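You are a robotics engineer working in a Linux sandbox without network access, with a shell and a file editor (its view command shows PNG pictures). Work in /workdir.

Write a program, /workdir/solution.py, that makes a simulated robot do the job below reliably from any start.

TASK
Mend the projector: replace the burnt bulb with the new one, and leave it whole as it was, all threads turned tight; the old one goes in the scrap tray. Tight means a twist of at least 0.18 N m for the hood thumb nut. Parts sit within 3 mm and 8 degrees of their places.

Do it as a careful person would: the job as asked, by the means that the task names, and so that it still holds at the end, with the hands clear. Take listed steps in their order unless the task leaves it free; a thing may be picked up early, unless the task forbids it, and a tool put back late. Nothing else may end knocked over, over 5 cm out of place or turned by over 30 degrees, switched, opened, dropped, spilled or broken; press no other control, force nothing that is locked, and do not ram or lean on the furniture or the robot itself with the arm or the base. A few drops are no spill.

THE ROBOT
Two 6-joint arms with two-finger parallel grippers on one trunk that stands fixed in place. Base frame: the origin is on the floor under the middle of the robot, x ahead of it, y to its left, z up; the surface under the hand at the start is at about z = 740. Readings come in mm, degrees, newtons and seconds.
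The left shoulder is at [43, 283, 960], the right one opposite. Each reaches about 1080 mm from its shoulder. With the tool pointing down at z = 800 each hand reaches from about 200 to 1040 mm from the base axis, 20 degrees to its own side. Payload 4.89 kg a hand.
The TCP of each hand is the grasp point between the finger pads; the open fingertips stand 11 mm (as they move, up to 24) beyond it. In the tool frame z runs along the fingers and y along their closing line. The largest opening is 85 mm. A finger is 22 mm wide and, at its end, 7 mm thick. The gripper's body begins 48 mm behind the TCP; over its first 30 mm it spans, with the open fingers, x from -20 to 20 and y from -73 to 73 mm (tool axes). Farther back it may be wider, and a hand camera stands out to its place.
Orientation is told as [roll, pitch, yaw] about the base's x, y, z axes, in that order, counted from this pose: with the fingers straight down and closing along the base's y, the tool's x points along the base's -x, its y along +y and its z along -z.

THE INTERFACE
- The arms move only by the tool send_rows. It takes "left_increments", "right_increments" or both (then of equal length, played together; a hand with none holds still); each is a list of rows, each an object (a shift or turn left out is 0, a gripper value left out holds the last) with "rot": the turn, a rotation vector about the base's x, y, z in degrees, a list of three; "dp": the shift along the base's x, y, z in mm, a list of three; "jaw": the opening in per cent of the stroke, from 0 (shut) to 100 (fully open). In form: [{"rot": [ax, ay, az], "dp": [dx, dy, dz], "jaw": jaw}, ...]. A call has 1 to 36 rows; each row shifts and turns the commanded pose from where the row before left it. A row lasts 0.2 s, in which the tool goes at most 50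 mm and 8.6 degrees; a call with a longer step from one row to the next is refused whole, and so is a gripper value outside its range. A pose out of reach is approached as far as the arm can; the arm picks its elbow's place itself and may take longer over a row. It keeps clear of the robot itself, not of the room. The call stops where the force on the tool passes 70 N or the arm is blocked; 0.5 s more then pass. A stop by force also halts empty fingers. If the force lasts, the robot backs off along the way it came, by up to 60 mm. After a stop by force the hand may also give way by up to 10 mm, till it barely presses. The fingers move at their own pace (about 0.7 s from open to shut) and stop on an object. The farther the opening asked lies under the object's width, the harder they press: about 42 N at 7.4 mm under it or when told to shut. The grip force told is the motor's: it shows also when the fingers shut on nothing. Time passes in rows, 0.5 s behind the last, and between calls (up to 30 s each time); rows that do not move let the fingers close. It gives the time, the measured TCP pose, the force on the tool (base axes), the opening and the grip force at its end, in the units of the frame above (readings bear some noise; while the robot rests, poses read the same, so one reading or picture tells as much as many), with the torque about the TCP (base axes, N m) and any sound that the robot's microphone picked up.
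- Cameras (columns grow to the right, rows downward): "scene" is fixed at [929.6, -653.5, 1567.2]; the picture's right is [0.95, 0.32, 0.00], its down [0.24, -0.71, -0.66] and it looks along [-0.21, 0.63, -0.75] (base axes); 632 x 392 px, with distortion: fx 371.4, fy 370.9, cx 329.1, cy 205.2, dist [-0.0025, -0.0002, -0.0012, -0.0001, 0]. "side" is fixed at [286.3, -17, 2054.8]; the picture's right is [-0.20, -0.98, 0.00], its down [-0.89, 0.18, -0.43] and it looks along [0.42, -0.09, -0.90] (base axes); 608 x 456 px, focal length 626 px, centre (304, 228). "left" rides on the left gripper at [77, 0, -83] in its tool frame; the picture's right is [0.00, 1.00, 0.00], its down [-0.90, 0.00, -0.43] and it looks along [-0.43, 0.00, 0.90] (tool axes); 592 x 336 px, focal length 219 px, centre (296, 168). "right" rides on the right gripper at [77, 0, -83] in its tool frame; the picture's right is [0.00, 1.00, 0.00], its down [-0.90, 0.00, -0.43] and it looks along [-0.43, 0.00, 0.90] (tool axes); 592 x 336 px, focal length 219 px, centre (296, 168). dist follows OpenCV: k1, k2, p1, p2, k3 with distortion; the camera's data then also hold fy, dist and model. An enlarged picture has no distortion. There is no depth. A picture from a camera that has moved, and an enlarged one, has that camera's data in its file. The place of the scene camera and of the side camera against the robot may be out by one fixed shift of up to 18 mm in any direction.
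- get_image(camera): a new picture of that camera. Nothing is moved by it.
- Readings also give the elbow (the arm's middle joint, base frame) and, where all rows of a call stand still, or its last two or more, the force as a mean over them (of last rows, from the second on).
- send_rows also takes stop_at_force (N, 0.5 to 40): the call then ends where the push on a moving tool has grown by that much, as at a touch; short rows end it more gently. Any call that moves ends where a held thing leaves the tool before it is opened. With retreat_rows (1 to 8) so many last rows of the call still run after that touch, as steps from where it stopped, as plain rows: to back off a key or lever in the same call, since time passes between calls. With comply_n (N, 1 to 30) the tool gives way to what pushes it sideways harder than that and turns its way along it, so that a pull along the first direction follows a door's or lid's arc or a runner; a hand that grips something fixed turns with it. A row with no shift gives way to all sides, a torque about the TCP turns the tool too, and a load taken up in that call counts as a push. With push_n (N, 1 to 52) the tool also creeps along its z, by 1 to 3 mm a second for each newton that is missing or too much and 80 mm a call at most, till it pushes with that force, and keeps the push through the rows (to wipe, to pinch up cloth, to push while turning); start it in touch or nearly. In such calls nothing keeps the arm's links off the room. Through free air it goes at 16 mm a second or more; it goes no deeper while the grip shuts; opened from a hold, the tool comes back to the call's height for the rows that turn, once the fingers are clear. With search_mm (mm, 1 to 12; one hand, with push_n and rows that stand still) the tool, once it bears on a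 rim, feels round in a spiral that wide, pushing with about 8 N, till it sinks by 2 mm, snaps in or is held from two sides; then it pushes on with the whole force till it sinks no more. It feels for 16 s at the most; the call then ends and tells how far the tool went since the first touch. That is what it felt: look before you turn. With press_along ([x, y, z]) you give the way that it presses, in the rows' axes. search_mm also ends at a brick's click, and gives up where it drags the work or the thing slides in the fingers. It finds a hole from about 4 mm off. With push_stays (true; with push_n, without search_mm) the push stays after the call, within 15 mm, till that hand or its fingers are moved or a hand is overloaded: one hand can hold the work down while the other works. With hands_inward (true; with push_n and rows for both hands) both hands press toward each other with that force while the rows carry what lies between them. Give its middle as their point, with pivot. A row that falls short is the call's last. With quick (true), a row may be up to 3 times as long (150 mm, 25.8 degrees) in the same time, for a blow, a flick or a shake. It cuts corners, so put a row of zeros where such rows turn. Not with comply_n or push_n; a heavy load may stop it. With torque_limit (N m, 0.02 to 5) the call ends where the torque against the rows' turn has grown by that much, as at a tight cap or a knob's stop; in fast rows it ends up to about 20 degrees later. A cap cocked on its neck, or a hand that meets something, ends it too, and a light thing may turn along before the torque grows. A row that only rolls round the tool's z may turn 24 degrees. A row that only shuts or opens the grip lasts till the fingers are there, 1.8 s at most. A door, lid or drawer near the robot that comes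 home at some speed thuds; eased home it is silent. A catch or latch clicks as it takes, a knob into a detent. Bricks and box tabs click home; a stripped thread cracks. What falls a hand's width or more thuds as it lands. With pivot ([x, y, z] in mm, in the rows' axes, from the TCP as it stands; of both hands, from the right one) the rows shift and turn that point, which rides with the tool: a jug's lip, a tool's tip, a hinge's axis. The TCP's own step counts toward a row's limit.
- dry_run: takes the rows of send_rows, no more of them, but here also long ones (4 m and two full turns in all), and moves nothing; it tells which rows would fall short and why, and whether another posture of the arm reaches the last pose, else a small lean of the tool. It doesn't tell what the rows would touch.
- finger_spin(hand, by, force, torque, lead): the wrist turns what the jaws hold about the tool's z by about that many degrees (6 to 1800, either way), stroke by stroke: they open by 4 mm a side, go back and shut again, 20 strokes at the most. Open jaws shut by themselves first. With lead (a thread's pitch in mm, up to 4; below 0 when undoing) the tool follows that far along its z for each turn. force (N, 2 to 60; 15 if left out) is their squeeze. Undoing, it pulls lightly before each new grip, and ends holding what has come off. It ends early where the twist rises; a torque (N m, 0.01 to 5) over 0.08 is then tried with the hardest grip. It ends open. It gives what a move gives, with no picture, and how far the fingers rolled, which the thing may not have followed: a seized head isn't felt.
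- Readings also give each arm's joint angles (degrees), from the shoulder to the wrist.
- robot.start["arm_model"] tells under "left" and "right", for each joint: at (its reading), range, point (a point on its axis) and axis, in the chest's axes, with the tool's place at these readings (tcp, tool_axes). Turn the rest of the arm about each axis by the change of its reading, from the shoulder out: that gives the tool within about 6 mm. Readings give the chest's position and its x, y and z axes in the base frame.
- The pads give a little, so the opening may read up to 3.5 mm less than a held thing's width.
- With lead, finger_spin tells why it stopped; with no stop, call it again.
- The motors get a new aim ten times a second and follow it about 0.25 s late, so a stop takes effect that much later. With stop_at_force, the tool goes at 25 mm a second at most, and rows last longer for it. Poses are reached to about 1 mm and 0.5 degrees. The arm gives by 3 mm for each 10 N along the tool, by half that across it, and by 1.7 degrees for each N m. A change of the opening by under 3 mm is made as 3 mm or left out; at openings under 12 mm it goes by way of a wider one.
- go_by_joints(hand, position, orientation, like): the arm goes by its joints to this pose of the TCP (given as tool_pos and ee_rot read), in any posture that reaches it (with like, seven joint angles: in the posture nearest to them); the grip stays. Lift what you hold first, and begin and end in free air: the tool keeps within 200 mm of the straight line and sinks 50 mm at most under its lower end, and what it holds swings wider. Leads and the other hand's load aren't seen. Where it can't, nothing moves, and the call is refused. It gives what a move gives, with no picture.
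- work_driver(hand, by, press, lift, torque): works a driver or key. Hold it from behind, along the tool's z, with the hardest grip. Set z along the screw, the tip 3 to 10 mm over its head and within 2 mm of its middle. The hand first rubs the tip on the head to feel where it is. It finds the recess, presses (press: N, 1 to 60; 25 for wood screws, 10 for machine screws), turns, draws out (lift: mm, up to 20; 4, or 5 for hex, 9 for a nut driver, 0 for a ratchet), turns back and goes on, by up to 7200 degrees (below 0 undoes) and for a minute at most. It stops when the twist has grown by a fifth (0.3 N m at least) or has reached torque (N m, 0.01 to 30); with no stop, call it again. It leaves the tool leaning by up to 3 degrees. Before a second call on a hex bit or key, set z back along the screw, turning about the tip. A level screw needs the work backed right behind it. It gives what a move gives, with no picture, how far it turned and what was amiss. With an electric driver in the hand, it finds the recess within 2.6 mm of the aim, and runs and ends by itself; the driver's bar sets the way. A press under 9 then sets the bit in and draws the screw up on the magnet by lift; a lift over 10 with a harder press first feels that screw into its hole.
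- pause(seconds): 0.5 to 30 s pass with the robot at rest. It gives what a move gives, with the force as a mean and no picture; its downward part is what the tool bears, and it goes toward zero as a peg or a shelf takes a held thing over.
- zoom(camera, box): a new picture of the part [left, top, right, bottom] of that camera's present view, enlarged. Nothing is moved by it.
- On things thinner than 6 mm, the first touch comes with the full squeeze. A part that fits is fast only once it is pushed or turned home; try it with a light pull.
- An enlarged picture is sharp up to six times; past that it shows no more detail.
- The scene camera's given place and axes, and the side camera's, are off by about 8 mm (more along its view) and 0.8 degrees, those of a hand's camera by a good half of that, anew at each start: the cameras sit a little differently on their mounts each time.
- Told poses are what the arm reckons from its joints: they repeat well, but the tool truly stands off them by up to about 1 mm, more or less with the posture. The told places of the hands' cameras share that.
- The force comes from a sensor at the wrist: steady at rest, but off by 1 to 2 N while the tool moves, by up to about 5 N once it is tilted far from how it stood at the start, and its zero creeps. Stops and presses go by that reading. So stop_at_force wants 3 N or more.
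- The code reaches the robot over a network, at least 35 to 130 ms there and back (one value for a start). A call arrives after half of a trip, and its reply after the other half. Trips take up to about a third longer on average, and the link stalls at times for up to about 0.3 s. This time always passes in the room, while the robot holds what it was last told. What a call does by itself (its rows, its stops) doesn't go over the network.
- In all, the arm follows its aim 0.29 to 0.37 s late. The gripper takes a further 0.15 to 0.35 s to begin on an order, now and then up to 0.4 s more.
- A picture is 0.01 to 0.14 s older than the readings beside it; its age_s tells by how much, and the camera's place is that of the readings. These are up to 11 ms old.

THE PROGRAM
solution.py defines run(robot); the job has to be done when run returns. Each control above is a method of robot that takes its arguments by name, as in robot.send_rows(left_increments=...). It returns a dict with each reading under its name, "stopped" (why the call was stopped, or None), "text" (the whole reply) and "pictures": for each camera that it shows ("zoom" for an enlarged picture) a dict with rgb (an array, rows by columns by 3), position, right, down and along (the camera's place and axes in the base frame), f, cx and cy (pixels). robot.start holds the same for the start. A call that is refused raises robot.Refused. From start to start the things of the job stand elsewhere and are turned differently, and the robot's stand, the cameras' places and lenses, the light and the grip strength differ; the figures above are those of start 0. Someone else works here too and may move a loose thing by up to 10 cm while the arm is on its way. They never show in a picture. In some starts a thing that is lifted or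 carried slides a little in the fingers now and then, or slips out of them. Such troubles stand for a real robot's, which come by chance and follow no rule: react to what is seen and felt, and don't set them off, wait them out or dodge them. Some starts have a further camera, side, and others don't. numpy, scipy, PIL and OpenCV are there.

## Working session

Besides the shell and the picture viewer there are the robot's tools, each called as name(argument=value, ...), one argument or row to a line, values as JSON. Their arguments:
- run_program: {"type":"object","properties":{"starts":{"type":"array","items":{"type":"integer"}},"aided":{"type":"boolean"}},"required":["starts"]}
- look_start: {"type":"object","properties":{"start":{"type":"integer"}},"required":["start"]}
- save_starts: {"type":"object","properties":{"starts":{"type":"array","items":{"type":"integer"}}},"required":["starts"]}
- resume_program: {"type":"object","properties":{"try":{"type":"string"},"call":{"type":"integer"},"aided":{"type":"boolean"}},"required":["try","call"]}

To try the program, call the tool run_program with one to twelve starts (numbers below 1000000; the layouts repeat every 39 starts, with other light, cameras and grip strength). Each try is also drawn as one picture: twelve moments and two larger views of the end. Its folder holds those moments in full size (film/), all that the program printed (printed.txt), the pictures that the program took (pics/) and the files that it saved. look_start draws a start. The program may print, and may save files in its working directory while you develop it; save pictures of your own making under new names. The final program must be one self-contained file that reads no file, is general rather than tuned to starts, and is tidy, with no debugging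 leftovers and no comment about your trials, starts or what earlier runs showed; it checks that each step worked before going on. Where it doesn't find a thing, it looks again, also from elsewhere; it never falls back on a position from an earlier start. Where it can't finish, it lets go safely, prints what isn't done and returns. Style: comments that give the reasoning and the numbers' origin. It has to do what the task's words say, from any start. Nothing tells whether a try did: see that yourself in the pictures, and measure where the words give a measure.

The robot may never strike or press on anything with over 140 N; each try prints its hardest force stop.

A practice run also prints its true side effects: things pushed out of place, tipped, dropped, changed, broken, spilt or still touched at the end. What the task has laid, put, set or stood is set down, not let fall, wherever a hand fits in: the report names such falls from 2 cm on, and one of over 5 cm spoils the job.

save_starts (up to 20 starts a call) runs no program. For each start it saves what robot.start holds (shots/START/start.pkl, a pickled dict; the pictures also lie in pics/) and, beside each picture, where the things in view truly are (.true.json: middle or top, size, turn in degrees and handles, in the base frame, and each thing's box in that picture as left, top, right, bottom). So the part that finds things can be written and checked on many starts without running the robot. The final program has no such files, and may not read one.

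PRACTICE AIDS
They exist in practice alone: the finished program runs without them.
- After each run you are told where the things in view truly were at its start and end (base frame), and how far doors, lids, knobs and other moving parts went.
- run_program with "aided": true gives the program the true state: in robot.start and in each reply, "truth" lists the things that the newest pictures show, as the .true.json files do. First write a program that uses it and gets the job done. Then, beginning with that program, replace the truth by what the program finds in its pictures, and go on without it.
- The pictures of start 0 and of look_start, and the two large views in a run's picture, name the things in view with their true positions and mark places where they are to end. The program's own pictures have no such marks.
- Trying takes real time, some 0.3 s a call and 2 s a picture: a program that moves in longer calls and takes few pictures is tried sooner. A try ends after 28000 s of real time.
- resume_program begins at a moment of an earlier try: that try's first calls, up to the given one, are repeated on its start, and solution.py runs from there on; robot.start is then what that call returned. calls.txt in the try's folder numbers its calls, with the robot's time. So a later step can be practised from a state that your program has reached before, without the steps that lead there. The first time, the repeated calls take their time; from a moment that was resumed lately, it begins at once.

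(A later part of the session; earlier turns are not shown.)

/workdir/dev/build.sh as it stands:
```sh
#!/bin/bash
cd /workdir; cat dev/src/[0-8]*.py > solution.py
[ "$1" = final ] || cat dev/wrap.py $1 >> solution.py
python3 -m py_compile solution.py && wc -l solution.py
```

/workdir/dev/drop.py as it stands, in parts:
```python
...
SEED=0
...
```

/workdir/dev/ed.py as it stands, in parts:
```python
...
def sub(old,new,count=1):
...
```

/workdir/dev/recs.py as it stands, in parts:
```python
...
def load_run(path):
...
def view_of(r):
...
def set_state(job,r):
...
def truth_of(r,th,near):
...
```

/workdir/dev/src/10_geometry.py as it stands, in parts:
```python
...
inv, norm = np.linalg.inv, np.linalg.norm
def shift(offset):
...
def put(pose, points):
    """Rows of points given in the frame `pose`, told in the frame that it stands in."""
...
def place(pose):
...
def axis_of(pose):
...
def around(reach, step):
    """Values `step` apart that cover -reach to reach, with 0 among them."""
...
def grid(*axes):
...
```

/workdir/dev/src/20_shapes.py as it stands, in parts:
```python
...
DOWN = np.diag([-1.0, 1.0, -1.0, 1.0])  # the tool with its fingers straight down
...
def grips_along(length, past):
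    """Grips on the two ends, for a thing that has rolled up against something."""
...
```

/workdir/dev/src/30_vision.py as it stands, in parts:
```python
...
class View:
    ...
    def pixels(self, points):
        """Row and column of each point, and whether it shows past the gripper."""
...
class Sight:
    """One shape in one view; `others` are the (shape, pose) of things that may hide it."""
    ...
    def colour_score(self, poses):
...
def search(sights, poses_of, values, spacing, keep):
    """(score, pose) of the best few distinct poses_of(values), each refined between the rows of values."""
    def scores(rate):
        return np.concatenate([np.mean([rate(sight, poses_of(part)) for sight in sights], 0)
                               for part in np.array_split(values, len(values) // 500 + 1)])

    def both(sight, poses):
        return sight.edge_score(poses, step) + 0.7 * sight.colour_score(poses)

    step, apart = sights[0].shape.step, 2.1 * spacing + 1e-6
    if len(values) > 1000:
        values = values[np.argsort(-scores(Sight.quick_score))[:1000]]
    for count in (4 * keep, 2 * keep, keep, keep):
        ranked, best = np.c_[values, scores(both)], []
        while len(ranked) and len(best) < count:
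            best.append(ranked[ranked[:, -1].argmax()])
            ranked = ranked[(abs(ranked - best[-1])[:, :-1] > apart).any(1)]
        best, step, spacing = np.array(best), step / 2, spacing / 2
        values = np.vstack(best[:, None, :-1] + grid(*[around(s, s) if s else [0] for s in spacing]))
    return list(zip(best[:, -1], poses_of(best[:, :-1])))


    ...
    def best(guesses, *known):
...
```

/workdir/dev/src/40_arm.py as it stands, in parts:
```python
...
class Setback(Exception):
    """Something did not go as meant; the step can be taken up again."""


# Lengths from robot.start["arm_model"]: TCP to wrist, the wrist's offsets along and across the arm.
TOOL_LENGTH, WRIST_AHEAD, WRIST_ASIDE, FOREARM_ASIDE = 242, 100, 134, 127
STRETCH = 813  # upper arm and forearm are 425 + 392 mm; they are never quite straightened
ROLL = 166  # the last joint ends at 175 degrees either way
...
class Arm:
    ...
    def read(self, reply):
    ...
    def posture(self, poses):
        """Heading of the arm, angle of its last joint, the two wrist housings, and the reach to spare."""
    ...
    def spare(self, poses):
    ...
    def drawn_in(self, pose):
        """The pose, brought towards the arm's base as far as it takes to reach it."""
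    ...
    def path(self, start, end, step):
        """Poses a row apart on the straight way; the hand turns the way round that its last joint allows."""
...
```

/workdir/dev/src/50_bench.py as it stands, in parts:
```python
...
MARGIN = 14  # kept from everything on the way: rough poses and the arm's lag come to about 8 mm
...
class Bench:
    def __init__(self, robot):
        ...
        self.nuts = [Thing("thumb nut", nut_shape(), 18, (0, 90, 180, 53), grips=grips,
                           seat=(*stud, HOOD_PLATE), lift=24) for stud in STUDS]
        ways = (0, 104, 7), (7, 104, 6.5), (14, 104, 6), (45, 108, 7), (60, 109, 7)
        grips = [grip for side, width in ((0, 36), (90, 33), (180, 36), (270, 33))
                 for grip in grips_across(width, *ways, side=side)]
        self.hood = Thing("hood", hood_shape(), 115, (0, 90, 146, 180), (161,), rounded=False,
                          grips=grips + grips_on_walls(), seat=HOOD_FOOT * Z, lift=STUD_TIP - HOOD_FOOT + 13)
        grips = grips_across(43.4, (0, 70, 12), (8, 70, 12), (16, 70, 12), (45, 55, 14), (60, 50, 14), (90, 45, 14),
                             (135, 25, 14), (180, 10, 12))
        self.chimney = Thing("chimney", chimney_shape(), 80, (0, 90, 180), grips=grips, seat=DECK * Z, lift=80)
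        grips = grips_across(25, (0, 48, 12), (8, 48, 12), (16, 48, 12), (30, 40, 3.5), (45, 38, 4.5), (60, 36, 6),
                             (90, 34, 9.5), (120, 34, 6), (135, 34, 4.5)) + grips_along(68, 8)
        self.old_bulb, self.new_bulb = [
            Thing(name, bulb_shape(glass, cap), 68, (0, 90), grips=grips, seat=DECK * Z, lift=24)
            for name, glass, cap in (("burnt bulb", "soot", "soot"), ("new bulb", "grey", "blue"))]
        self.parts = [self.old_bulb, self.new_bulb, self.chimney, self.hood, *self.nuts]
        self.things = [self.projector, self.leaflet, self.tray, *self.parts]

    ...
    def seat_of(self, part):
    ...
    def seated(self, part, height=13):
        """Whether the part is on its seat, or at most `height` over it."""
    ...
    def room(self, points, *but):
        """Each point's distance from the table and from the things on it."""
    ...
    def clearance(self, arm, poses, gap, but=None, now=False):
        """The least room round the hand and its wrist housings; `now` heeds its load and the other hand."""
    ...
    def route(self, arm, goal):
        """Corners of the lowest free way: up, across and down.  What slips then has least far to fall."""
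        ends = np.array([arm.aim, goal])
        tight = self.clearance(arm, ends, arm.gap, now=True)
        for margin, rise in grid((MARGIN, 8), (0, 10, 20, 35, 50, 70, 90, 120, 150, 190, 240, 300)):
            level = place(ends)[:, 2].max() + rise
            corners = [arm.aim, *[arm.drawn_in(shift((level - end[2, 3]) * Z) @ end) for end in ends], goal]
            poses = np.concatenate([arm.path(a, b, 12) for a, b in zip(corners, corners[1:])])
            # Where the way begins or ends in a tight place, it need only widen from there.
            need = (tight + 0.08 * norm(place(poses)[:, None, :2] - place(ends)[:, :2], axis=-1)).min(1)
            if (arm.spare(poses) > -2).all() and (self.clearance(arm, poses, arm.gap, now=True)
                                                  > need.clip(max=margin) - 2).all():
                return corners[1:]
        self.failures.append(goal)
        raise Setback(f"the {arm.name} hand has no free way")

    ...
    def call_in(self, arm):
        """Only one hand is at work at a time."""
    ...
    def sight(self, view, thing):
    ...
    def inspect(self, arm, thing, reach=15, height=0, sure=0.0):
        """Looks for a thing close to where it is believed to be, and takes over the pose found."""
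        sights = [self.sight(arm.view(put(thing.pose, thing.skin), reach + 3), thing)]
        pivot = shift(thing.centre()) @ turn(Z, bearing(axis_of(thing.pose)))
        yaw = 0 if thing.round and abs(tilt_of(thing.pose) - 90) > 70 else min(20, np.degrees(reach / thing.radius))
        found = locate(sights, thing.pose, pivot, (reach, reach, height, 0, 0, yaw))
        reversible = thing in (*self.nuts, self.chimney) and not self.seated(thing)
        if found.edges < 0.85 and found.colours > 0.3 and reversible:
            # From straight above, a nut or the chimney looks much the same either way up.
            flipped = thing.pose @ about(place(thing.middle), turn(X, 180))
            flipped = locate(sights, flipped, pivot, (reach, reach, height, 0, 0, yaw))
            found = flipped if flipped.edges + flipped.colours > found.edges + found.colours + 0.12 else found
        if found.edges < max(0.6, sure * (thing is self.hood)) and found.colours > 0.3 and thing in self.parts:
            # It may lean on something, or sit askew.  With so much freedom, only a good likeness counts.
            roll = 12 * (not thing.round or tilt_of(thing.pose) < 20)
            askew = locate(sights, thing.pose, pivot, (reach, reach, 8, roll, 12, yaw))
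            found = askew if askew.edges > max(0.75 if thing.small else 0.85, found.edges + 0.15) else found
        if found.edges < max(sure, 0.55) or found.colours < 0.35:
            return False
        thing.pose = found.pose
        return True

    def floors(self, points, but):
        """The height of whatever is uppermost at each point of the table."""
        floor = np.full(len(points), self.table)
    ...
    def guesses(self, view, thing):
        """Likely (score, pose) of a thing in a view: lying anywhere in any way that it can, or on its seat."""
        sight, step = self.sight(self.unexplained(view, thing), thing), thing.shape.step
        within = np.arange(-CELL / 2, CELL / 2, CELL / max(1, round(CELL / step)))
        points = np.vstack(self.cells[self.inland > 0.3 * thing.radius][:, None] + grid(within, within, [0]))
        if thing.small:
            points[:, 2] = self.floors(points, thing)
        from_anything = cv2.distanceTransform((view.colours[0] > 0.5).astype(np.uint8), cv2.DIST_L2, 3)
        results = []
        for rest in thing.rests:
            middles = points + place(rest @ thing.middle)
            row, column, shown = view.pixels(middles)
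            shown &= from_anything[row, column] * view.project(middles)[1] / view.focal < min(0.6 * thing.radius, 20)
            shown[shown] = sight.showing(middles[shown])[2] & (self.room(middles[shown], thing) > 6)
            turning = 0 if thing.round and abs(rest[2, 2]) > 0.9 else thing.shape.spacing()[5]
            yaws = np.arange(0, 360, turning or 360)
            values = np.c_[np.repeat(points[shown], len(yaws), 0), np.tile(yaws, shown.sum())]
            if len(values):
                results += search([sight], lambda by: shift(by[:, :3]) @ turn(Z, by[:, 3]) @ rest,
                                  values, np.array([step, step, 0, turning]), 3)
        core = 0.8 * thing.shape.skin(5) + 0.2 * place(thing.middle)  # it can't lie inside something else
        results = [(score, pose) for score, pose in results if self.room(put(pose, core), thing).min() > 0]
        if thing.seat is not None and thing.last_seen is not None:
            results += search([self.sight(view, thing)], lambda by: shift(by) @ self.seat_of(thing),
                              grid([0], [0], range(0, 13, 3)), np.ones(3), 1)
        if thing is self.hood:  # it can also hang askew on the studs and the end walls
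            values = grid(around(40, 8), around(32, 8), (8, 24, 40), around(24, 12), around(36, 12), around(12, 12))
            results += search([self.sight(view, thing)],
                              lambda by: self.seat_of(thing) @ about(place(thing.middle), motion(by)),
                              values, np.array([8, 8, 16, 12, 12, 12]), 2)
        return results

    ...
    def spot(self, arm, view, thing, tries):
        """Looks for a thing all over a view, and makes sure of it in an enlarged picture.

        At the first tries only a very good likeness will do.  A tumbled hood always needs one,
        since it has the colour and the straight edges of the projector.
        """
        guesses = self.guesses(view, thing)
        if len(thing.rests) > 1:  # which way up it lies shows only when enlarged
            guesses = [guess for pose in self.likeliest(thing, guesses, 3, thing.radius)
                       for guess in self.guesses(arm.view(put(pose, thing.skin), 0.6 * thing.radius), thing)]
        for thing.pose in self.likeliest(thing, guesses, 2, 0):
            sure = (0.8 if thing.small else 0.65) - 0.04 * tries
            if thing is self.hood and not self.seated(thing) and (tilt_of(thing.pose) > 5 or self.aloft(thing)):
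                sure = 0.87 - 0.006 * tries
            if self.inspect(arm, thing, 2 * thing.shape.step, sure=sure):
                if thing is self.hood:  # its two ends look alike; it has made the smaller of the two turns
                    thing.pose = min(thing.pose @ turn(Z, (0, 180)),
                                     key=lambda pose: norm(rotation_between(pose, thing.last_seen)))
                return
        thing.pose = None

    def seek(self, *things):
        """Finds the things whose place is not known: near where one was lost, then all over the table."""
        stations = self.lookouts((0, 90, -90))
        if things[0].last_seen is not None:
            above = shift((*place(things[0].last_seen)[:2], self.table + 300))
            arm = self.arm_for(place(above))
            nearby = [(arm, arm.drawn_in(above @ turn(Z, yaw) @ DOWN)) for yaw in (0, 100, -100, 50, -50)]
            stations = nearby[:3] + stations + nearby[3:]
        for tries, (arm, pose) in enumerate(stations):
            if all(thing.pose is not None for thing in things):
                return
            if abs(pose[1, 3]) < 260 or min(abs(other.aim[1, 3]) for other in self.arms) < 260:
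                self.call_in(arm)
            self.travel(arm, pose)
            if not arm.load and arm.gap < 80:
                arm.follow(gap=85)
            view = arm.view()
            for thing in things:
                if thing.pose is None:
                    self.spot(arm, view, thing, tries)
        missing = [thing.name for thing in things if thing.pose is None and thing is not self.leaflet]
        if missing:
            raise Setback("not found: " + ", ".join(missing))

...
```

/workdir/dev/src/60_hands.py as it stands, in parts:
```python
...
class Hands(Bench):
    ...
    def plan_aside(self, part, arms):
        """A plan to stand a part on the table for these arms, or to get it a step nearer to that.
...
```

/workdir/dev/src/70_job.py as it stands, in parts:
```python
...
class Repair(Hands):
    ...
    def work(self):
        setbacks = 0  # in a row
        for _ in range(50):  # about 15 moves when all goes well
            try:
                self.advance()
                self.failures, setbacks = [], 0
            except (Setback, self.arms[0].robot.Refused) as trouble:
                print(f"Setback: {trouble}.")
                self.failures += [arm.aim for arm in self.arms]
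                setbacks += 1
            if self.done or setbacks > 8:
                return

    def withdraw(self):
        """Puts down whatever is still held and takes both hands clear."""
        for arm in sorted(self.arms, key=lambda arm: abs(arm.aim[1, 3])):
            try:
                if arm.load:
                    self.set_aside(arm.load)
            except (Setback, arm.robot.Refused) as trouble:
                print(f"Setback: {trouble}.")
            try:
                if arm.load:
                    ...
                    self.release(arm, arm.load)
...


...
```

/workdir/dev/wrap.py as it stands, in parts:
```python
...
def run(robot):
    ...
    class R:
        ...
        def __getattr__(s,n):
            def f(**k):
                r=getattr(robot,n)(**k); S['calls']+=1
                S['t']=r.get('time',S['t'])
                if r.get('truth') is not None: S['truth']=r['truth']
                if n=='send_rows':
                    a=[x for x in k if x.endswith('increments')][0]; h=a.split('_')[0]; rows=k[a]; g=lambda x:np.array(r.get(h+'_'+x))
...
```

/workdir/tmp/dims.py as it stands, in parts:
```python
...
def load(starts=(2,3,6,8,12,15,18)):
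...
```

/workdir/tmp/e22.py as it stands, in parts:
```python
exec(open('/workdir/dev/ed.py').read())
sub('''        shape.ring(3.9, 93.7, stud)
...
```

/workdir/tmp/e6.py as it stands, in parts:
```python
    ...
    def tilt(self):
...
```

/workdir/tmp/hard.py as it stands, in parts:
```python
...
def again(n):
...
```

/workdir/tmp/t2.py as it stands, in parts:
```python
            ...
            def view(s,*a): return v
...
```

```bash
cd /workdir; dev/lg 021_start203 200 1650 | grep -E '##|> (take|set_down|insert|screw_on|unscrew)' | cut -c1-110 | head -70; cat runs/021_start203/printed.txt | tail -3 | cut -c1-300
```

```text
 206 > set_down left [800. 380. 739.4] tilt0 b12
## 210 DROP thumb nut [800. 367. 900.]
## 217 Setback: the thumb nut slipped out of the fingers.
 222 > take left thumb nut grip0w26
 244 > unscrew left thumb nut
 330 > set_down left [630. 150. 739.4] tilt0 b5
## 331 DROP thumb nut [750. 149. 900.]
## 338 Setback: the thumb nut slipped out of the fingers.
 347 > take left hood grip0w36
 376 > set_down left [550. 360. 739.4] tilt0 b8
## 378 DROP hood [734. 234. 949.]
## 384 Setback: the hood slipped out of the fingers.
 669 > take left chimney grip0w43
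 783 > set_down left [600. 310. 739.4] tilt0 b-12
 800 > take left burnt bulb grip0w25
 822 > set_down left [610. -30. 739.4] tilt0 b-39
## 831 DROP burnt bulb [610. -30. 872.]
## 838 Setback: the burnt bulb slipped out of the fingers.
 844 > take right burnt bulb grip90w25
 891 > set_down right [865.4 -189.6 755.9] tilt90 b14 38
 903 > take right new bulb grip45w25
 922 > set_down right [630. -110. 739.4] tilt0 b17
 953 > take left new bulb grip0w25
 987 > insert left [780.4 202.6 771.4] tilt0 b60
 1014 > take left chimney grip0w43
 1039 > insert left [780.5 202.4 771.4] tilt0 b0
 1053 > take left hood grip45w36
 1072 > set_down left [550. -80. 739.4] tilt0 b-31
 1098 > take left hood grip0w36
 1124 > insert left [780.4 202. 772.4] tilt0 b0
 1140 > take left thumb nut grip135w26
 1163 > set_down left [566.7 164. 752.4] tilt90 b138
 1179 > take right thumb nut grip45w26
 1215 > set_down right [490. 180. 739.4] tilt0 b-149
 1250 > take left thumb nut grip0w26
 1280 > insert left [756.7 148.4 866.4] tilt0 b20
 1286 > screw_on left thumb nut
## 1388 A thumb nut is turned to 0.30 N m.
 1392 > take left thumb nut grip135w26
 1414 > set_down left [747.7 444.7 752.4] tilt90 b-148
 1431 > take left thumb nut grip45w26
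 1451 > set_down left [690. 490. 739.4] tilt0 b-144
 1476 > take left thumb nut grip0w26
 1507 > insert left [804.4 256.4 866.4] tilt0 b-3
 1512 > screw_on left thumb nut
## 1612 A thumb nut is turned to 0.29 N m.
## 1650 The projector is mended.
210:DROP thumb nut [800. 367. 900.] | 217:!the thumb nut slipped out of the fingers. | 331:DROP thumb nut [750. 149. 900.] | 338:!the thumb nut slipped out of the fingers. | 378:DROP hood [734. 234. 949.] | 384:!the hood slipped out of the fingers. | 831:DROP burnt bulb [610. -30. 872.] | 838:!the b
```

```bash
cd /workdir; cat > tmp/t7.py <<'EOF'
exec(open('/workdir/dev/recs.py').read())
D,j=load_run('/workdir/runs/021_start200')
r=[r for r in D['rec'] if r['ctx']=='measure_hold'][-1]; set_state(j,r); arm=j.arms[0]; arm.aim=arm.pose=r['hand']; arm.gap=42
j.arms[1].aim=dict(D['aims'])['right']
t=j.chimney; t.pose=r['loc'][0]['found'][0]; arm.load=t; arm.hold=inv(t.pose)@arm.pose; arm.grip=t.grips[0]
a,g,target=j.plan_aside(t,{arm}); goal=shift(20*Z)@target@arm.hold
for q in (arm.aim,goal): print(place(q),axis_of(q),[np.round(x,1) for x in (arm.posture(q)[0],arm.posture(q)[1],arm.posture(q)[3])])
ends=np.array([arm.aim,goal]); tight=j.clearance(arm,ends,arm.gap,now=True); print(tight)
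for rise in (0,20,50,90,150,240,300):
    level = place(ends)[:, 2].max() + rise
    corners = [arm.aim, *[arm.drawn_in(shift((level - end[2, 3]) * Z) @ end) for end in ends], goal]
    poses = np.concatenate([arm.path(a, b, 12) for a, b in zip(corners, corners[1:])])
    need = (tight + 0.08 * norm(place(poses)[:, None, :2] - place(ends)[:, :2], axis=-1)).min(1)
    c=j.clearance(arm, poses, arm.gap, now=True)-need.clip(max=8)+2
    print(rise,arm.spare(poses).min().round(),c.min().round(1),c.argmin(),len(c),place(poses[c.argmin()]))
EOF
python3 tmp/t7.py; dev/lg 021_start213 8050 8120 a | cut -c1-150 | grep -v locate | tail -14
```

```text
[636.9 195.1 786.7] [-0.3   0.64 -0.71] [np.float64(-20.1), np.float64(-35.5), np.float64(152.3)]
[544.26 111.27 820.38] [ 0.68 -0.21 -0.71] [np.float64(-19.8), np.float64(1.6), np.float64(492.2)]
[13.17 20.  ]
0 149.0 -2.1 2 20 [636.9  195.1  820.38]
20 146.0 -3.8 3 23 [636.9  195.1  829.64]
50 140.0 -3.8 4 28 [636.9  195.1  846.47]
90 131.0 -3.8 3 35 [636.9  195.1  831.67]
150 113.0 -3.8 4 45 [636.9 195.1 844.1]
240 77.0 -3.8 4 59 [636.9 195.1 846.2]
300 48.0 -3.8 4 69 [636.9  195.1  846.29]
 8118 > set_aside hood
 8118 < plan hood None [560.6 327.7 833.8] tilt176 b-131 err [-3.7 1.2 -20.6] truetilt 0
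 8118 <plan hood left grip135 -> [584.6 309.2 843.7] tilt146 b140
 8118 > take left hood grip135w3
## 8118 Setback: the right hand has no free way.
 8118 > mount hood
 8118 < plan hood None [560.6 327.7 833.8] tilt176 b-131 err [-3.7 1.2 -20.6] truetilt 0
 8118 > set_aside hood
 8118 < plan hood None [560.6 327.7 833.8] tilt176 b-131 err [-3.7 1.2 -20.6] truetilt 0
 8118 <plan hood left grip135 -> [584.6 309.2 843.7] tilt146 b140
 8118 > take left hood grip135w3
## 8118 Setback: the right hand has no free way.
 8118 > withdraw
## 8118 The right hand stays where it is: the right hand has no free way.
```

```bash
cd /workdir; dev/lg 021_start203 215 680 | grep -E '##|< spot|measure' | cut -c1-130; dev/lg 021_start203 1050 1290 | grep -v locate | grep -v '< plan' | cut -c1-130; cat > tmp/t7.py <<'EOF'
exec(open('/workdir/dev/recs.py').read())
D,j=load_run('/workdir/runs/021_start213')
for t,p in zip(j.things,D['poses']): t.pose=p
for a in j.arms: a.aim=a.pose=dict(D['aims'])[a.name]; a.gap=85; print(a.name,place(a.aim),[np.round(x,1) for x in (a.posture(a.aim)[1],a.posture(a.aim)[3])])
EOF
python3 tmp/t7.py
```

```text
## 217 Setback: the thumb nut slipped out of the fingers.
 222 < spot thumb nut None [763.8 506.7 757.4] tilt180 b180 cpu7.9
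 330 < measure_hold thumb nut None [756.6 148.9 891.2] tilt0 b168
## 331 DROP thumb nut [750. 149. 900.]
## 338 Setback: the thumb nut slipped out of the fingers.
 347 < spot thumb nut None [626.6 179.3 757.4] tilt180 b180 cpu7.4
 376 < measure_hold hood None [780.6 202.7 892.7] tilt0 b0
## 378 DROP hood [734. 234. 949.]
## 384 Setback: the hood slipped out of the fingers.
 389 < spot hood None None cpu128.2
 512 < spot hood None None cpu163.7
 669 < spot hood None [437.5 82. 786.4] tilt90 b32 cpu105.0
 1053 < inspect chimney True [780.9 202.4 771.4] tilt0 b0
 1053 > mount hood
 1053 > set_aside hood
 1053 <plan hood left grip45 -> [550. -80. 739.4] tilt0 b-31
 1053 > take left hood grip45w36
 1061 < inspect hood True [436.9 81.7 786.4] tilt90 b32
 1067 < inspect hood True [436.9 82. 786.4] tilt90 b32
 1072 < measure_hold hood None [437.6 81.9 805.6] tilt90 b32
 1072 > set_down left [550. -80. 739.4] tilt0 b-31
 1081 < measure_hold hood None [549.7 -79.2 759.2] tilt0 b-30
 1091 < inspect hood True [549.9 -80.5 739.4] tilt0 b-31 cpu1.0
 1091 > mount hood
 1091 <plan hood left grip0 -> [780.5 202.4 772.4] tilt0 b0
 1091 > gauge
 1091 > vantage left [780.5 202.4 886.4] 70 []
 1098 < inspect projector True [780.1 202. 739.4] tilt0 b0
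 1098 < inspect chimney True [780.8 202. 771.4] tilt0 b0
 1098 <plan hood left grip0 -> [780.4 202. 772.4] tilt0 b0
 1098 > take left hood grip0w36
 1106 < inspect hood True [549.3 -80.5 739.4] tilt0 b-31
 1112 < inspect hood True [549.4 -80.5 739.4] tilt0 b-31
 1116 < measure_hold hood None [549.4 -80.5 759.1] tilt0 b-31
 1122 < measure_hold hood None [780.6 201.8 892.4] tilt0 b0
 1124 > insert left [780.4 202. 772.4] tilt0 b0
 1140 < inspect hood True [780.7 201.9 772.4] tilt0 b0
 1140 > mount thumb nut
 1140 > set_aside thumb nut
 1140 <plan thumb nut left grip135 -> [566.7 164. 752.4] tilt90 b138
 1140 > take left thumb nut grip135w26
 1154 < inspect thumb nut True [627.4 174.6 757.4] tilt180 b180
 1159 < inspect thumb nut True [627.9 174.3 757.4] tilt180 b180
 1163 < measure_hold thumb nut None [628.2 173.6 777.3] tilt180 b-180
 1163 > set_down left [566.7 164. 752.4] tilt90 b138
 1170 < measure_hold thumb nut None [566.3 164.1 773.9] tilt90 b138
 1179 < inspect thumb nut True [565.6 164.5 752.4] tilt90 b138
 1179 > mount thumb nut
 1179 > set_aside thumb nut
 1179 <plan thumb nut right grip45 -> [490. 180. 739.4] tilt0 b-149
 1179 > take right thumb nut grip45w26
 1205 < inspect thumb nut True [565.3 164.3 752.4] tilt90 b138
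 1210 < inspect thumb nut True [565.3 164.7 752.4] tilt90 b141 cpu1.2
 1215 < measure_hold thumb nut None [565.4 165.1 772.9] tilt90 b141
 1215 > set_down right [490. 180. 739.4] tilt0 b-149
 1221 < measure_hold thumb nut None [496. 186.4 754.7] tilt0 b-149
 1231 < inspect thumb nut True [484.7 175.1 739.4] tilt0 b-149 cpu1.1
 1231 > mount thumb nut
 1231 <plan thumb nut left grip0 -> [756.5 148. 866.4] tilt0 b-150
 1231 > gauge
 1231 > vantage left [780.4 202. 886.4] 70 []
 1250 < inspect projector True [780.8 202.1 739.4] tilt0 b0
 1250 < inspect hood True [780.8 202.1 772.4] tilt0 b0
 1250 <plan thumb nut left grip0 -> [756.7 148.4 866.4] tilt0 b-150
 1250 > take left thumb nut grip0w26
 1262 < inspect thumb nut True [483.7 174.3 739.4] tilt0 b-149
 1267 < inspect thumb nut True [484.3 174.3 739.4] tilt0 b-149
 1271 < measure_hold thumb nut None [483.4 174.4 760.6] tilt0 b-149
 1276 < measure_hold thumb nut None [756. 147.9 890.] tilt0 b-150
 1280 > insert left [756.7 148.4 866.4] tilt0 b20
 1286 > screw_on left thumb nut
left [ 390.15  560.1  1069.59] [np.float64(-45.0), np.float64(391.6)]
right [500.63 261.04 896.91] [np.float64(1.4), np.float64(273.8)]
```

```bash
cd /workdir; python3 - <<'EOF'
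import pickle
D=pickle.load(open('runs/021_start203/data.pkl','rb'))
print([ (r['no'],len(r['truth'])) for r in D['rec']][::12]); print(D['start'].keys()); print(str(D['start'].get('truth'))[:600]); print(str(D['rec'][30]['truth'])[:800])
EOF
for r in runs/021*; do echo $r $(grep -c ' err ' $r/log.txt) $(ls $r | tr '\n' ' '); done; head -3 runs/021_start203/calls.txt; grep -i -E 'thud|crack' runs/021_start203/log.txt | cut -c1-200
```

```text
[(3, 6), (35, 6), (49, 6), (117, 0), (185, 0), (207, 0), (258, 0), (297, 0), (342, 0), (383, 0), (431, 0), (503, 0), (541, 9)]
dict_keys(['stopped', 'text', 'time', 'left_tool_pos', 'left_ee_rot', 'left_wrist_force', 'left_wrist_torque', 'left_finger_gap', 'left_finger_force', 'left_joint angles', 'left_elbow', 'right_tool_pos', 'right_ee_rot', 'right_wrist_force', 'right_wrist_torque', 'right_finger_gap', 'right_finger_force', 'right_joint angles', 'right_elbow', 'chest position', 'chest axes', 'truth', 'pictures', 'arm_model'])
[{'name': 'lamp hood', 'centre': [780.0, 202.0, 830.0], 'size': [156.0, 94.0, 115.0], 'yaw': -90.0, 'tilt': 0, 'foot_top_z': [773.0, 888.0]}, {'name': 'new bulb', 'centre': [673.0, -143.0, 752.0], 'size': [25.0, 25.0, 68.0], 'yaw': 28.0, 'tilt': 90, 'foot_top_z': [740.0, 765.0]}, {'name': 'hood thumb nut', 'centre': [804.0, 256.0, 876.0], 'size': [26.0, 26.0, 18.0], 'yaw': -90.0, 'tilt': 0, 'foot_top_z': [867.0, 885.0]}, {'name': 'hood thumb nut', 'centre': [756.0, 148.0, 876.0], 'size': [26.0, 26.0, 18.0], 'yaw': -90.0, 'tilt': 0, 'foot_top_z': [867.0, 885.0]}, {'name': 'scrap tray', 'top': [
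[{'name': 'lamp hood', 'centre': [780.0, 202.0, 830.0], 'size': [156.0, 94.0, 115.0], 'yaw': -90.0, 'tilt': 0, 'foot_top_z': [773.0, 888.0]}, {'name': 'new bulb', 'centre': [673.0, -143.0, 752.0], 'size': [25.0, 25.0, 68.0], 'yaw': 28.0, 'tilt': 90, 'foot_top_z': [740.0, 765.0]}, {'name': 'hood thumb nut', 'centre': [804.0, 256.0, 876.0], 'size': [26.0, 26.0, 18.0], 'yaw': -90.0, 'tilt': 0, 'foot_top_z': [867.0, 885.0]}, {'name': 'hood thumb nut', 'centre': [756.0, 148.0, 876.0], 'size': [26.0, 26.0, 18.0], 'yaw': -90.0, 'tilt': 0, 'foot_top_z': [867.0, 885.0]}, {'name': 'scrap tray', 'top': [896.0, -181.0, 744.0], 'size': [124.0, 104.0], 'yaw': -61.0}, {'name': 'projector body', 'centre': [780.0, 140.0, 809.0], 'size': [290.0, 140.0, 139.0], 'yaw': -90.0, 'tilt': 0, 'foot_top_z': [740.0, 
runs/021_start157 369 calls.txt film film.png log.txt pics printed.txt solution.py
runs/021_start195 259 calls.txt data.pkl film film.png log.txt pics printed.txt solution.py
runs/021_start199 281 calls.txt data.pkl film film.png log.txt pics printed.txt solution.py
runs/021_start200 71 calls.txt data.pkl film film.png log.txt pics printed.txt solution.py
runs/021_start203 31 calls.txt data.pkl film film.png log.txt pics printed.txt solution.py
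runs/021_start207 642 calls.txt film film.png log.txt pics printed.txt solution.py
runs/021_start209 114 calls.txt data.pkl film film.png log.txt pics printed.txt solution.py
runs/021_start211 109 calls.txt data.pkl film film.png log.txt pics printed.txt solution.py
runs/021_start213 239 calls.txt data.pkl film film.png log.txt pics printed.txt solution.py
runs/021_start78 127 calls.txt data.pkl film film.png log.txt pics printed.txt solution.py
runs/021_start90 112 calls.txt data.pkl film film.png log.txt pics printed.txt solution.py
runs/021_start96 128 calls.txt data.pkl film film.png log.txt pics printed.txt solution.py
1 1.3 s send_rows
2 3.4 s send_rows
3 3.5 s get_image
  211   . 102 l 1  [800.2 366.6 918.2] [-0.1  0.2 28.5] F [-0.4 -0.1 -0.6] Tz 0.02 g 27.9  thud
  333   . 154 l 1  [750.8 149.1 917.7] [  0.2  -0.2 144.7] F [-0.1 -0.1 -0.6] Tz 0.01 g 28.5  thud
  833    . 232 l 1  [610.2 -30.3 897.4] [ -0.1   0.2 -24.4] F [0.  0.  0.5] Tz 0.01 g 27.9  thud
```

```bash
cd /workdir; cat >> tmp/t7.py <<'EOF'
arm=j.arms[1]; goal=shift((arm.base[0] + 330, arm.side * 560, j.table + 330)) @ DOWN
ends=np.array([arm.aim,goal]); tight=j.clearance(arm,ends,arm.gap,now=True); print(tight,axis_of(arm.aim))
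for rise in (0,90,300):
    level = place(ends)[:, 2].max() + rise
    corners = [arm.aim, *[arm.drawn_in(shift((level - end[2, 3]) * Z) @ end) for end in ends], goal]
    poses = np.concatenate([arm.path(a, b, 12) for a, b in zip(corners, corners[1:])])
    need = (tight + 0.08 * norm(place(poses)[:, None, :2] - place(ends)[:, :2], axis=-1)).min(1)
    c=j.clearance(arm, poses, arm.gap, now=True)-need.clip(max=8)+2; s=arm.spare(poses)
    print(rise,s.min().round(),np.where(s<0)[0],c.min().round(1),c.argmin(),len(c),place(poses[c.argmin()]))
EOF
python3 tmp/t7.py; dev/lg 021_start209 553 600 | grep -v locate | cut -c1-140;  dev/lg 021_start199 925 1020 | grep -v locate | cut -c1-140
```

```text
left [ 390.15  560.1  1069.59] [np.float64(-45.0), np.float64(391.6)]
right [500.63 261.04 896.91] [np.float64(1.4), np.float64(273.8)]
[ 56.82 315.5 ] [ 0.58  0.67 -0.46]
0 259.0 [] 60.3 0 86 [500.63 261.04 908.45]
90 231.0 [] 60.6 0 100 [500.63 261.04 908.87]
300 121.0 [] 60.5 0 135 [500.63 261.04 908.73]
## 553 Setback: the burnt bulb came down on something.
 553 > scrap burnt bulb
 553 < plan burnt bulb None [560. -160.3 772.7] tilt0 b-49 err [0.1 0.8 12.7] truetilt 0
 553 > set_aside burnt bulb right
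 553 <plan burnt bulb left grip0 -> [510. -210. 740.9] tilt0 b-69
 553 > take left burnt bulb grip0w25
 553 > set_down left [510. -210. 740.9] tilt0 b-69
## 554 DROP burnt bulb [527. -193. 807.]
## 561 Setback: the burnt bulb slipped out of the fingers.
 561 > seek burnt bulb
 567 < inspect burnt bulb True [526.7 -193. 740.9] tilt0 b0 err [0.7 0. 0.9] truetilt 0
 567 < spot burnt bulb None [526.7 -193. 740.9] tilt0 b0 err [0.7 0. 0.9] truetilt 0 cpu7.2
 567 > scrap burnt bulb
 567 <plan burnt bulb right grip45 -> [830. -210.2 757.4] tilt90 b-65
 567 > take right burnt bulb grip45w25
## 581 Setback: the right hand has no free way.
 581 > scrap burnt bulb
 581 <plan burnt bulb right grip45 -> [830. -210.2 757.4] tilt90 b-65
 581 > take right burnt bulb grip45w25
 598 < inspect burnt bulb True [524.6 -192.7 740.9] tilt0 b0 err [-1.4 0.3 0.9] truetilt 0
 933 < inspect thumb nut True [640.1 140.2 740.2] tilt0 b-11 err [0.1 0.2 0.2] truetilt 0
 933 > mount chimney
 933 < plan chimney None [748.8 171. 762.] tilt90 b-80 err [-36.5 -5.5 0.] truetilt 90
 933 > set_aside chimney
 933 < plan chimney None [748.8 171. 762.] tilt90 b-80 err [-36.5 -5.5 0.] truetilt 90
 933 <plan chimney left grip135 -> [738.9 607.7 762.] tilt90 b-136
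 933 > take left chimney grip135w43
 942 < inspect chimney False [748.8 171. 762.] tilt90 b-80 err [-36.5 -5.5 0.] truetilt 90 cpu7.5
## 942 Setback: the chimney is not where it was.
 942 > seek chimney
 958 < inspect chimney False [785.5 176.3 762.] tilt90 b-80 err [0.5 -0.1 0.] truetilt 90 cpu1.5
 958 < inspect chimney False [800.6 175.7 762.] tilt90 b-100 err [1.8 -0.8 0.] truetilt 90 cpu1.7
 958 < spot chimney None None true [([792.0, 137.0, 762.0], 90)] cpu10.7
 973 < inspect chimney True [786.8 175.5 762.] tilt90 b-81 err [1.3 -0.9 0.] truetilt 90 cpu1.3
 973 < spot chimney None [786.8 175.5 762.] tilt90 b-81 err [1.3 -0.9 0.] truetilt 90 cpu11.5
 973 > mount chimney
 973 < plan chimney None [786.8 175.5 762.] tilt90 b-81 err [1.3 -0.9 0.] truetilt 90
 973 > set_aside chimney
 973 < plan chimney None [786.8 175.5 762.] tilt90 b-81 err [1.3 -0.9 0.] truetilt 90
## 973 Setback: no hand can get at the chimney.
 973 > seek chimney
 989 < inspect chimney False [784.8 176.9 762.] tilt90 b-80 err [-0.1 0.5 0.] truetilt 90 cpu1.6
 989 < spot chimney None None true [([792.0, 137.0, 762.0], 90)] cpu8.8
 1002 < inspect chimney False [786.1 175.6 762.] tilt90 b-80 err [1.1 -0.8 0.] truetilt 90 cpu1.3
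 1002 < spot chimney None None true [([792.0, 137.0, 762.0], 90)] cpu8.3
 1017 < inspect chimney True [786.5 177.1 762.] tilt90 b-80 err [1.1 0.7 0.] truetilt 90 cpu1.3
 1017 < spot chimney None [786.5 177.1 762.] tilt90 b-80 err [1.1 0.7 0.] truetilt 90 cpu8.3
 1017 > mount chimney
 1017 < plan chimney None [786.5 177.1 762.] tilt90 b-80 err [1.1 0.7 0.] truetilt 90
 1017 > set_aside chimney
 1017 < plan chimney None [786.5 177.1 762.] tilt90 b-80 err [1.1 0.7 0.] truetilt 90
## 1017 Setback: no hand can get at the chimney.
 1017 > seek chimney
```

```bash
cd /workdir; for r in 200 211 78 90 195 199 209 96; do echo $r $(grep '< spot hood' runs/021_start$r/log.txt | wc -l) $(grep '< spot hood' runs/021_start$r/log.txt | tail -1 | sed 's/  */ /g' | cut -c1-120); done; cat > tmp/t8.py <<'EOF'
exec(open('/workdir/dev/recs.py').read())
import multiprocessing as mp
def one(p):
    D,j=load_run(p[:-9]); out=[]
    for r in D['rec']:
        if r['ctx']!='inspect' or 'bulb' not in r['thing'] or not r['loc']: continue
        set_state(j,r); l=r['loc'][0]; pose,e,c=l['found']
        if e<.55 or c<.35: continue
        t,o=(j.old_bulb,j.new_bulb) if r['thing']=='burnt bulb' else (j.new_bulb,j.old_bulb)
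        v=view_of(r); s=j.sight(v,t); tw=Sight(v,o.shape,s.others).colour_score(pose)
        tr=truth_of(r,t,np.zeros(3)); ok=None if tr is None else bool(norm(place(pose@t.middle)-tr['centre'])<8)
        out.append((t.name,ok,round(float(c),2),round(float(tw),2),p.split('/')[-2]+':'+str(r['no'])))
    return out
R=sum(mp.Pool(2).map(one,sorted(glob.glob('/workdir/runs/02*/data.pkl')),1),[])
for n in ('burnt bulb','new bulb'):
    for ok in (True,False,None):
        S=sorted([r for r in R if r[:2]==(n,ok)],key=lambda r:r[2]-r[3])
        if S: print(n,ok,len(S),np.percentile([r[2]-r[3] for r in S],[0,5,50,100]),np.percentile([r[2] for r in S],[0,5,50]),[r[2:] for r in S[:4]])
EOF
OMP_NUM_THREADS=1 python3 tmp/t8.py
```

```text
200 2 477 < spot hood None [832.1 139.6 829.4] tilt40 b-137 err [-0.7 -0.4 -1.2] truetilt 40 cpu158.5
211 3 663 < spot hood None [375.5 258.9 786.4] tilt90 b-16 err [-0.3 0.9 -0.6] truetilt 90 cpu138.0
78 1 386 < spot hood None [656.8 201.1 739.6] tilt0 b9 err [-1.2 0.1 0.1] truetilt 0 cpu106.8
90 2 529 < spot hood None [729.1 181.4 826.6] tilt39 b-140 err [ 0.5 -0.7 -0.5] truetilt 39 cpu92.3
195 1 396 < spot hood None [708.4 128.4 739.3] tilt0 b-3 err [-0.6 0.4 -0.2] truetilt 0 cpu106.4
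199 1 367 < spot hood None [721.1 386.2 740.2] tilt0 b6 err [ 0.1 -0.8 0.7] truetilt 0 cpu108.1
209 1 376 < spot hood None [556.1 279.1 740.9] tilt0 b-19 err [0.1 1.1 1.4] truetilt 0 cpu106.8
96 1 368 < spot hood None [799.5 362.2 740.1] tilt0 b31 err [-0.5 0.2 0.6] truetilt 0 cpu105.8
burnt bulb True 151 [0.14 0.24 0.55 0.87] [0.44 0.56 0.85] [(0.44, 0.3, '020_start167:244'), (0.69, 0.48, '021_start209:279'), (0.46, 0.25, '020_start166:243'), (0.76, 0.53, '020_start167:512')]
burnt bulb False 6 [-0.58 -0.54 -0.36  0.74] [0.42 0.43 0.59] [(0.42, 1.0, '021_start96:271'), (0.47, 0.9, '021_start96:265'), (0.56, 0.99, '021_start96:274'), (0.62, 0.92, '021_start96:290')]
burnt bulb None 6 [0.28 0.29 0.33 0.52] [0.76 0.78 0.92] [(0.76, 0.48, '021_start203:266'), (0.98, 0.68, '021_start203:249'), (0.94, 0.62, '021_start203:240'), (0.99, 0.65, '021_start203:246')]
new bulb True 211 [-0.13  0.05  0.44  0.88] [0.61 0.73 0.87] [(0.61, 0.74, '020_start169:269'), (0.65, 0.76, '021_start78:280'), (0.61, 0.71, '020_start166:251'), (0.64, 0.74, '020_start173:280')]
new bulb False 8 [-0.53 -0.52 -0.4  -0.21] [0.43 0.43 0.46] [(0.44, 0.97, '021_start96:304'), (0.44, 0.94, '021_start96:338'), (0.48, 0.95, '021_start96:309'), (0.44, 0.86, '021_start96:341')]
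new bulb None 7 [0.06 0.09 0.68 0.77] [0.75 0.76 0.86] [(0.75, 0.69, '021_start203:274'), (0.82, 0.65, '021_start203:300'), (0.97, 0.63, '021_start203:271'), (1.0, 0.32, '021_start203:286')]
```

```bash
cd /workdir; cat > tmp/e23.py <<'EOF'
exec(open('/workdir/dev/ed.py').read())
sub('''        values = np.vstack(best[:, None, :-1] + grid(*[around(s, s) if s else [0] for s in spacing]))
''','''        nudges = grid(*[around(s, s) if s else [0] for s in spacing])
        values = np.vstack(best[:, None, :-1] + nudges[np.count_nonzero(nudges, axis=1) <= 3])
''')
sub('''        if found.edges < max(sure, 0.55) or found.colours < 0.35:
            return False
''','''        if found.edges < max(sure, 0.55) or found.colours < 0.35:
            return False
        twin = {self.old_bulb: self.new_bulb, self.new_bulb: self.old_bulb}.get(thing)
        if twin and not self.seated(thing):  # the two bulbs differ only in colour
            if Sight(sights[0].view, twin.shape, sights[0].others).colour_score(found.pose) > found.colours + 0.18:
                return False
''')
sub('''        results = []
        for rest in thing.rests:''','''        # It can't lie inside something else, but a large thing may have knocked small ones aside.
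        results, yielding = [], [thing] + [part for part in self.parts if part.small and not thing.small]
        for rest in thing.rests:''')
sub("(self.room(middles[shown], thing) > 6)","(self.room(middles[shown], *yielding) > 6)")
sub('''place(thing.middle)  # it can't lie inside something else
''','''place(thing.middle)
''')
sub("self.room(put(pose, core), thing).min() > 0]","self.room(put(pose, core), *yielding).min() > 0]")
sub('''        if thing is self.hood:  # it can also hang askew on the studs and the end walls
''','''        if thing is self.hood and view.pixels(place(self.seat_of(thing) @ thing.middle))[2]:
            # It can also hang askew on the studs and the end walls.
''')
sub("sure = 0.87 - 0.006 * tries","sure = max(0.86 - 0.02 * tries, 0.76)")
sub('''            if abs(pose[1, 3]) < 260 or min(abs(other.aim[1, 3]) for other in self.arms) < 260:
                self.call_in(arm)''','''            if min(arm.side * pose[1, 3], *[other.side * other.aim[1, 3] for other in self.arms]) < 260:
                self.call_in(arm)  # while each hand keeps well to its own side, neither is in the way''')
sub('''                             (135, 25, 14), (180, 10, 12))
''','''                             (135, 25, 14), (180, 10, 12)) + grips_along(79, 8)
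''')
sub("grid((MARGIN, 8), (0, 10,","grid((MARGIN, 8, 3), (0, 10,")
sub('''    """Something did not go as meant; the step can be taken up again."""
''','''    """Something did not go as meant; the step can be taken up again."""


class Missing(Setback):
    """A thing was sought from all sides in vain."""
''')
sub('raise Setback("not found: "','raise Missing("not found: "')
sub('''                setbacks += 1
''','''                setbacks += 5 if isinstance(trouble, Missing) else 1
''')
sub("for arm in sorted(self.arms, key=lambda arm: abs(arm.aim[1, 3])):","for arm in sorted(self.arms, key=lambda arm: arm.side * arm.aim[1, 3]):")
sub('''                S['t']=r.get('time',S['t'])
''','''                S['t']=r.get('time',S['t'])
                if S['t']>3500: raise RuntimeError('dev time limit')
''')
EOF
python3 tmp/e23.py; time OMP_NUM_THREADS=1 timeout 570 python3 tmp/t2.py 021_start200 021_start90 021_start213 021_start211; grep -n "width + PLAY" dev/src/*
```

```text
021_start200:170 t40 1/t39->False 1/t39 ; 44/t46->False 44/t46
021_start200:175 t40 1/t40->False 1/t40 ; 35/t30->False 35/t30
021_start200:176 t40 1/t39->False 1/t39 ; 21/t23->False 21/t23
021_start90:171 t39 2/t36->False 2/t36 ; 18/t27->False 18/t27
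021_start90:172 t39 237/t146->False 237/t146 ; 235/t146->False 235/t146
021_start90:177 t39 2/t40->False 2/t40 ; 37/t36->False 37/t36
021_start213:172 t90 1/t90->True 1/t90
021_start213:173 t90 153/t25->False 153/t25 ; 163/t36->False 163/t36
021_start213:360 t90 1/t90->True 1/t90
021_start211:171 t90 519/t146->False 519/t146 ; 322/t12->False 322/t12
021_start211:172 t90 517/t146->False 517/t146 ; 312/t36->False 312/t36
021_start211:177 t90 2/t90->False 2/t90 ; 19/t146->False 19/t146
dev/src/60_hands.py:19:        poses, gap, back = poses @ grip.tool, grip.width + PLAY, self.standoff(part)
dev/src/60_hands.py:57:        arm.follow(gap=grip.width + PLAY)
dev/src/60_hands.py:97:        arm.follow(gap=arm.grip.width + PLAY)
dev/src/70_job.py:28:        good = (arm.spare(shift(3 * Z) @ poses) > 0) & (self.clearance(arm, poses, arm.grip.width + PLAY, nut) > -1)
dev/src/70_job.py:35:        arm.move(shift(place(nut.pose)) @ turn(Z, yaw) @ arm.grip.tool, gap=arm.grip.width + PLAY, still=0)
real	3m50.676s
user	6m21.170s
sys	0m37.340s
```

```bash
cd /workdir; python3 - <<'EOF'
import glob,re,numpy as np
T=[];F=[]
for p in sorted(glob.glob('runs/021*/log.txt')):
    L=open(p).read().split('\n')
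    for i,l in enumerate(L):
        if '< inspect hood' in l and ' err ' in l:
            locs=[]; k=i-1
            while 'locate' in L[k]: locs.append(L[k]); k-=1
            locs=locs[::-1]
            if '[16.' not in locs[0].replace('[ ','['): continue
            e=[float(re.search(r' e([\d.]+) c',x).group(1)) for x in locs]
            err=np.linalg.norm([float(x) for x in re.search(r'err \[(.*?)\]',l).group(1).split()]); t=int(re.search(r' tilt(\d+)',l).group(1)); tt=int(re.search(r'truetilt (\d+)',l).group(1))
            (T if err<6 and abs(t-tt)<6 else F).append((e,t,p[9:-8]))
for t in sorted({x[1] for x in T}): print('true',t,[x[0] for x in T if x[1]==t][:12])
for name,sel in (('upright',lambda t:t<5),('other',lambda t:t>=5)):
    f=[x for x in F if sel(x[1])]
    print(name,len(f),sorted([x[0][0] for x in f])[-12:],sorted([x[0][-1] for x in f])[-12:])
EOF
```

```text
true 0 [[0.9], [0.81], [0.93], [0.85], [0.99]]
true 37 [[0.55, 0.62]]
true 39 [[0.76, 0.78], [0.79, 0.92], [0.62, 0.88]]
true 40 [[0.75, 0.91]]
true 90 [[0.85, 0.85], [0.85, 0.85], [0.84, 0.49], [0.87], [0.99]]
true 144 [[0.6, 0.9], [0.7, 0.9], [0.74, 0.93], [0.68, 0.88], [0.72, 0.93], [0.69, 0.93], [0.7, 0.89], [0.71, 0.89]]
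true 145 [[0.74, 0.89]]
true 146 [[0.73, 0.85], [0.69, 0.84], [0.83, 0.86], [0.81, 0.92], [0.88], [0.64, 0.82], [0.78, 0.78], [0.82, 0.79], [0.65, 0.79], [0.56, 0.75], [0.67, 0.78], [0.92]]
upright 5 [0.24, 0.28, 0.29, 0.3, 0.66] [0.3, 0.32, 0.38, 0.51, 0.66]
other 527 [0.69, 0.71, 0.72, 0.74, 0.75, 0.75, 0.76, 0.76, 0.76, 0.76, 0.78, 0.85] [0.83, 0.83, 0.84, 0.84, 0.85, 0.85, 0.85, 0.86, 0.9, 0.9, 0.93, 0.94]
```

```bash
cd /workdir; grep -h -B2 '< inspect hood' runs/021*/log.txt | grep -A1 -E 'e0\.(8[3-9]|9)' | grep 'inspect hood' | grep -E 'tilt[1-9][0-9]' | sed 's/  */ /g; s/.*\] tilt/tilt/; s/cpu.*//' | awk '{print}' | sort | uniq | grep -vE 'err \[ ?-?[0-2]\.[0-9]? +-?[0-2]\.[0-9]? +-?[0-2]\.' | head -20; OMP_NUM_THREADS=1 python3 dev/show2.py $(for r in 200 90 211; do grep -B3 '< spot hood' runs/021_start$r/log.txt | grep locate | tail -1 | awk -v r=$r '{print "021_"r":"$3}'; done) 021_211:179
```

```text
tilt142 b-26 err [ 908.9 -555.6 750.4] truetilt 90 
tilt143 b10 err [ 903.5 -596.2 754.8] truetilt 90 
tilt146 b-137 err [15. 2. -0.5] truetilt 146 
tilt146 b-155 err [ 0.8 -5.2 -0.5] truetilt 146 
tilt146 b-165 err [-4. 22. -0.5] truetilt 146 
tilt146 b-166 err [ 1. -3.5 -0.5] truetilt 146 
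tilt146 b-167 err [ 0. 4. -0.5] truetilt 146 
tilt146 b-176 err [19. 7. -0.5] truetilt 146 
tilt146 b-178 err [18. 6. -0.5] truetilt 146 
tilt146 b-178 err [19. 6. -0.5] truetilt 146 
tilt146 b-5 err [ 899. -580. 748.5] truetilt 90 
tilt146 b169 err [ -4. -19. -0.5] truetilt 146 
tilt146 b171 err [ -3. -19. -0.5] truetilt 146 
tilt176 b49 err [ -3.7 1.2 -20.6] truetilt 0 
tilt180 b-179 err [-21. 10. 10.3] truetilt 90 
tilt180 b180 err [-20. 10. 10.3] truetilt 90 
tilt90 b32 
```

View /workdir/tmp/show.png

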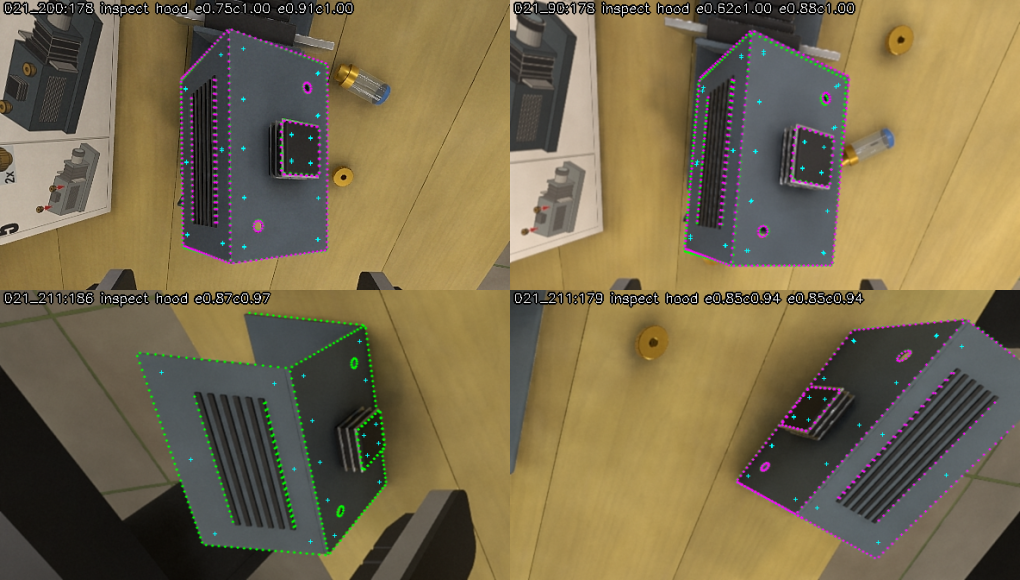

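```bash
cd /workdir; cat > tmp/e24.py <<'EOF'
exec(open('/workdir/dev/ed.py').read())
sub("sure = (0.8 if thing.small else 0.65) - 0.04 * tries","sure = (0.8 if thing in self.parts else 0.65) - 0.04 * tries")
sub("sure = max(0.86 - 0.02 * tries, 0.76)","sure = max(sure, 0.79)")
sub("found = askew if askew.edges > max(0.75 if thing.small else 0.85, found.edges + 0.15) else found",
    "found = askew if askew.edges > (max(0.75, found.edges + 0.2) if thing.small else 0.86) else found")
EOF
python3 tmp/e24.py; (OMP_NUM_THREADS=1 timeout 500 python3 dev/sim.py 0 16 0.1 0.05 | cut -c1-220); sed -i 's/^SEED=0/SEED=5/; s/st.get(.n.,0)<4/st.get("n",0)<3/' dev/drop.py; dev/build.sh dev/drop.py
```

```text
0 FAIL 19 880 202 tray [ 903. -264.] bulb [688.  60.] 63 | ood slipped to [749. 382. 854.] tilt161 b-36. | moved hood [762. 590. 844.] tilt146 b-126 | the hood is not where it was. | no hand can get at the hood.
3 FAIL 4 880 52 tray [ 799. -347.] bulb [ 849. -221.] 141 | REACH -4 ['take', 'take', 'rise', 'move'] | the hood slipped to [710. 113. 855.] tilt180 b112. | no hand can get at the burnt bulb.
7 FAIL 11 880 202 tray [ 762. -258.] bulb [750. -87.] 92 |   -6. 740.] tilt0 b-44 | the burnt bulb is not where it was. | the hood slipped to [747. 369. 854.] tilt161 b18. | no hand can get at the hood.
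13 FAIL 5 880 252 tray [ 758. -199.] bulb [795. -59.] -80 | ack: the chimney slipped to [772. 248. 740.] tilt0 b-159. | the burnt bulb slipped to [957. 308. 752.] tilt90 b-33. | no hand can get at the burnt bulb.
ok 12 of 16 takes [0 1 2 5 0 0 2 0 1 1 0 0 2] cpu 4.7
1842 solution.py
```

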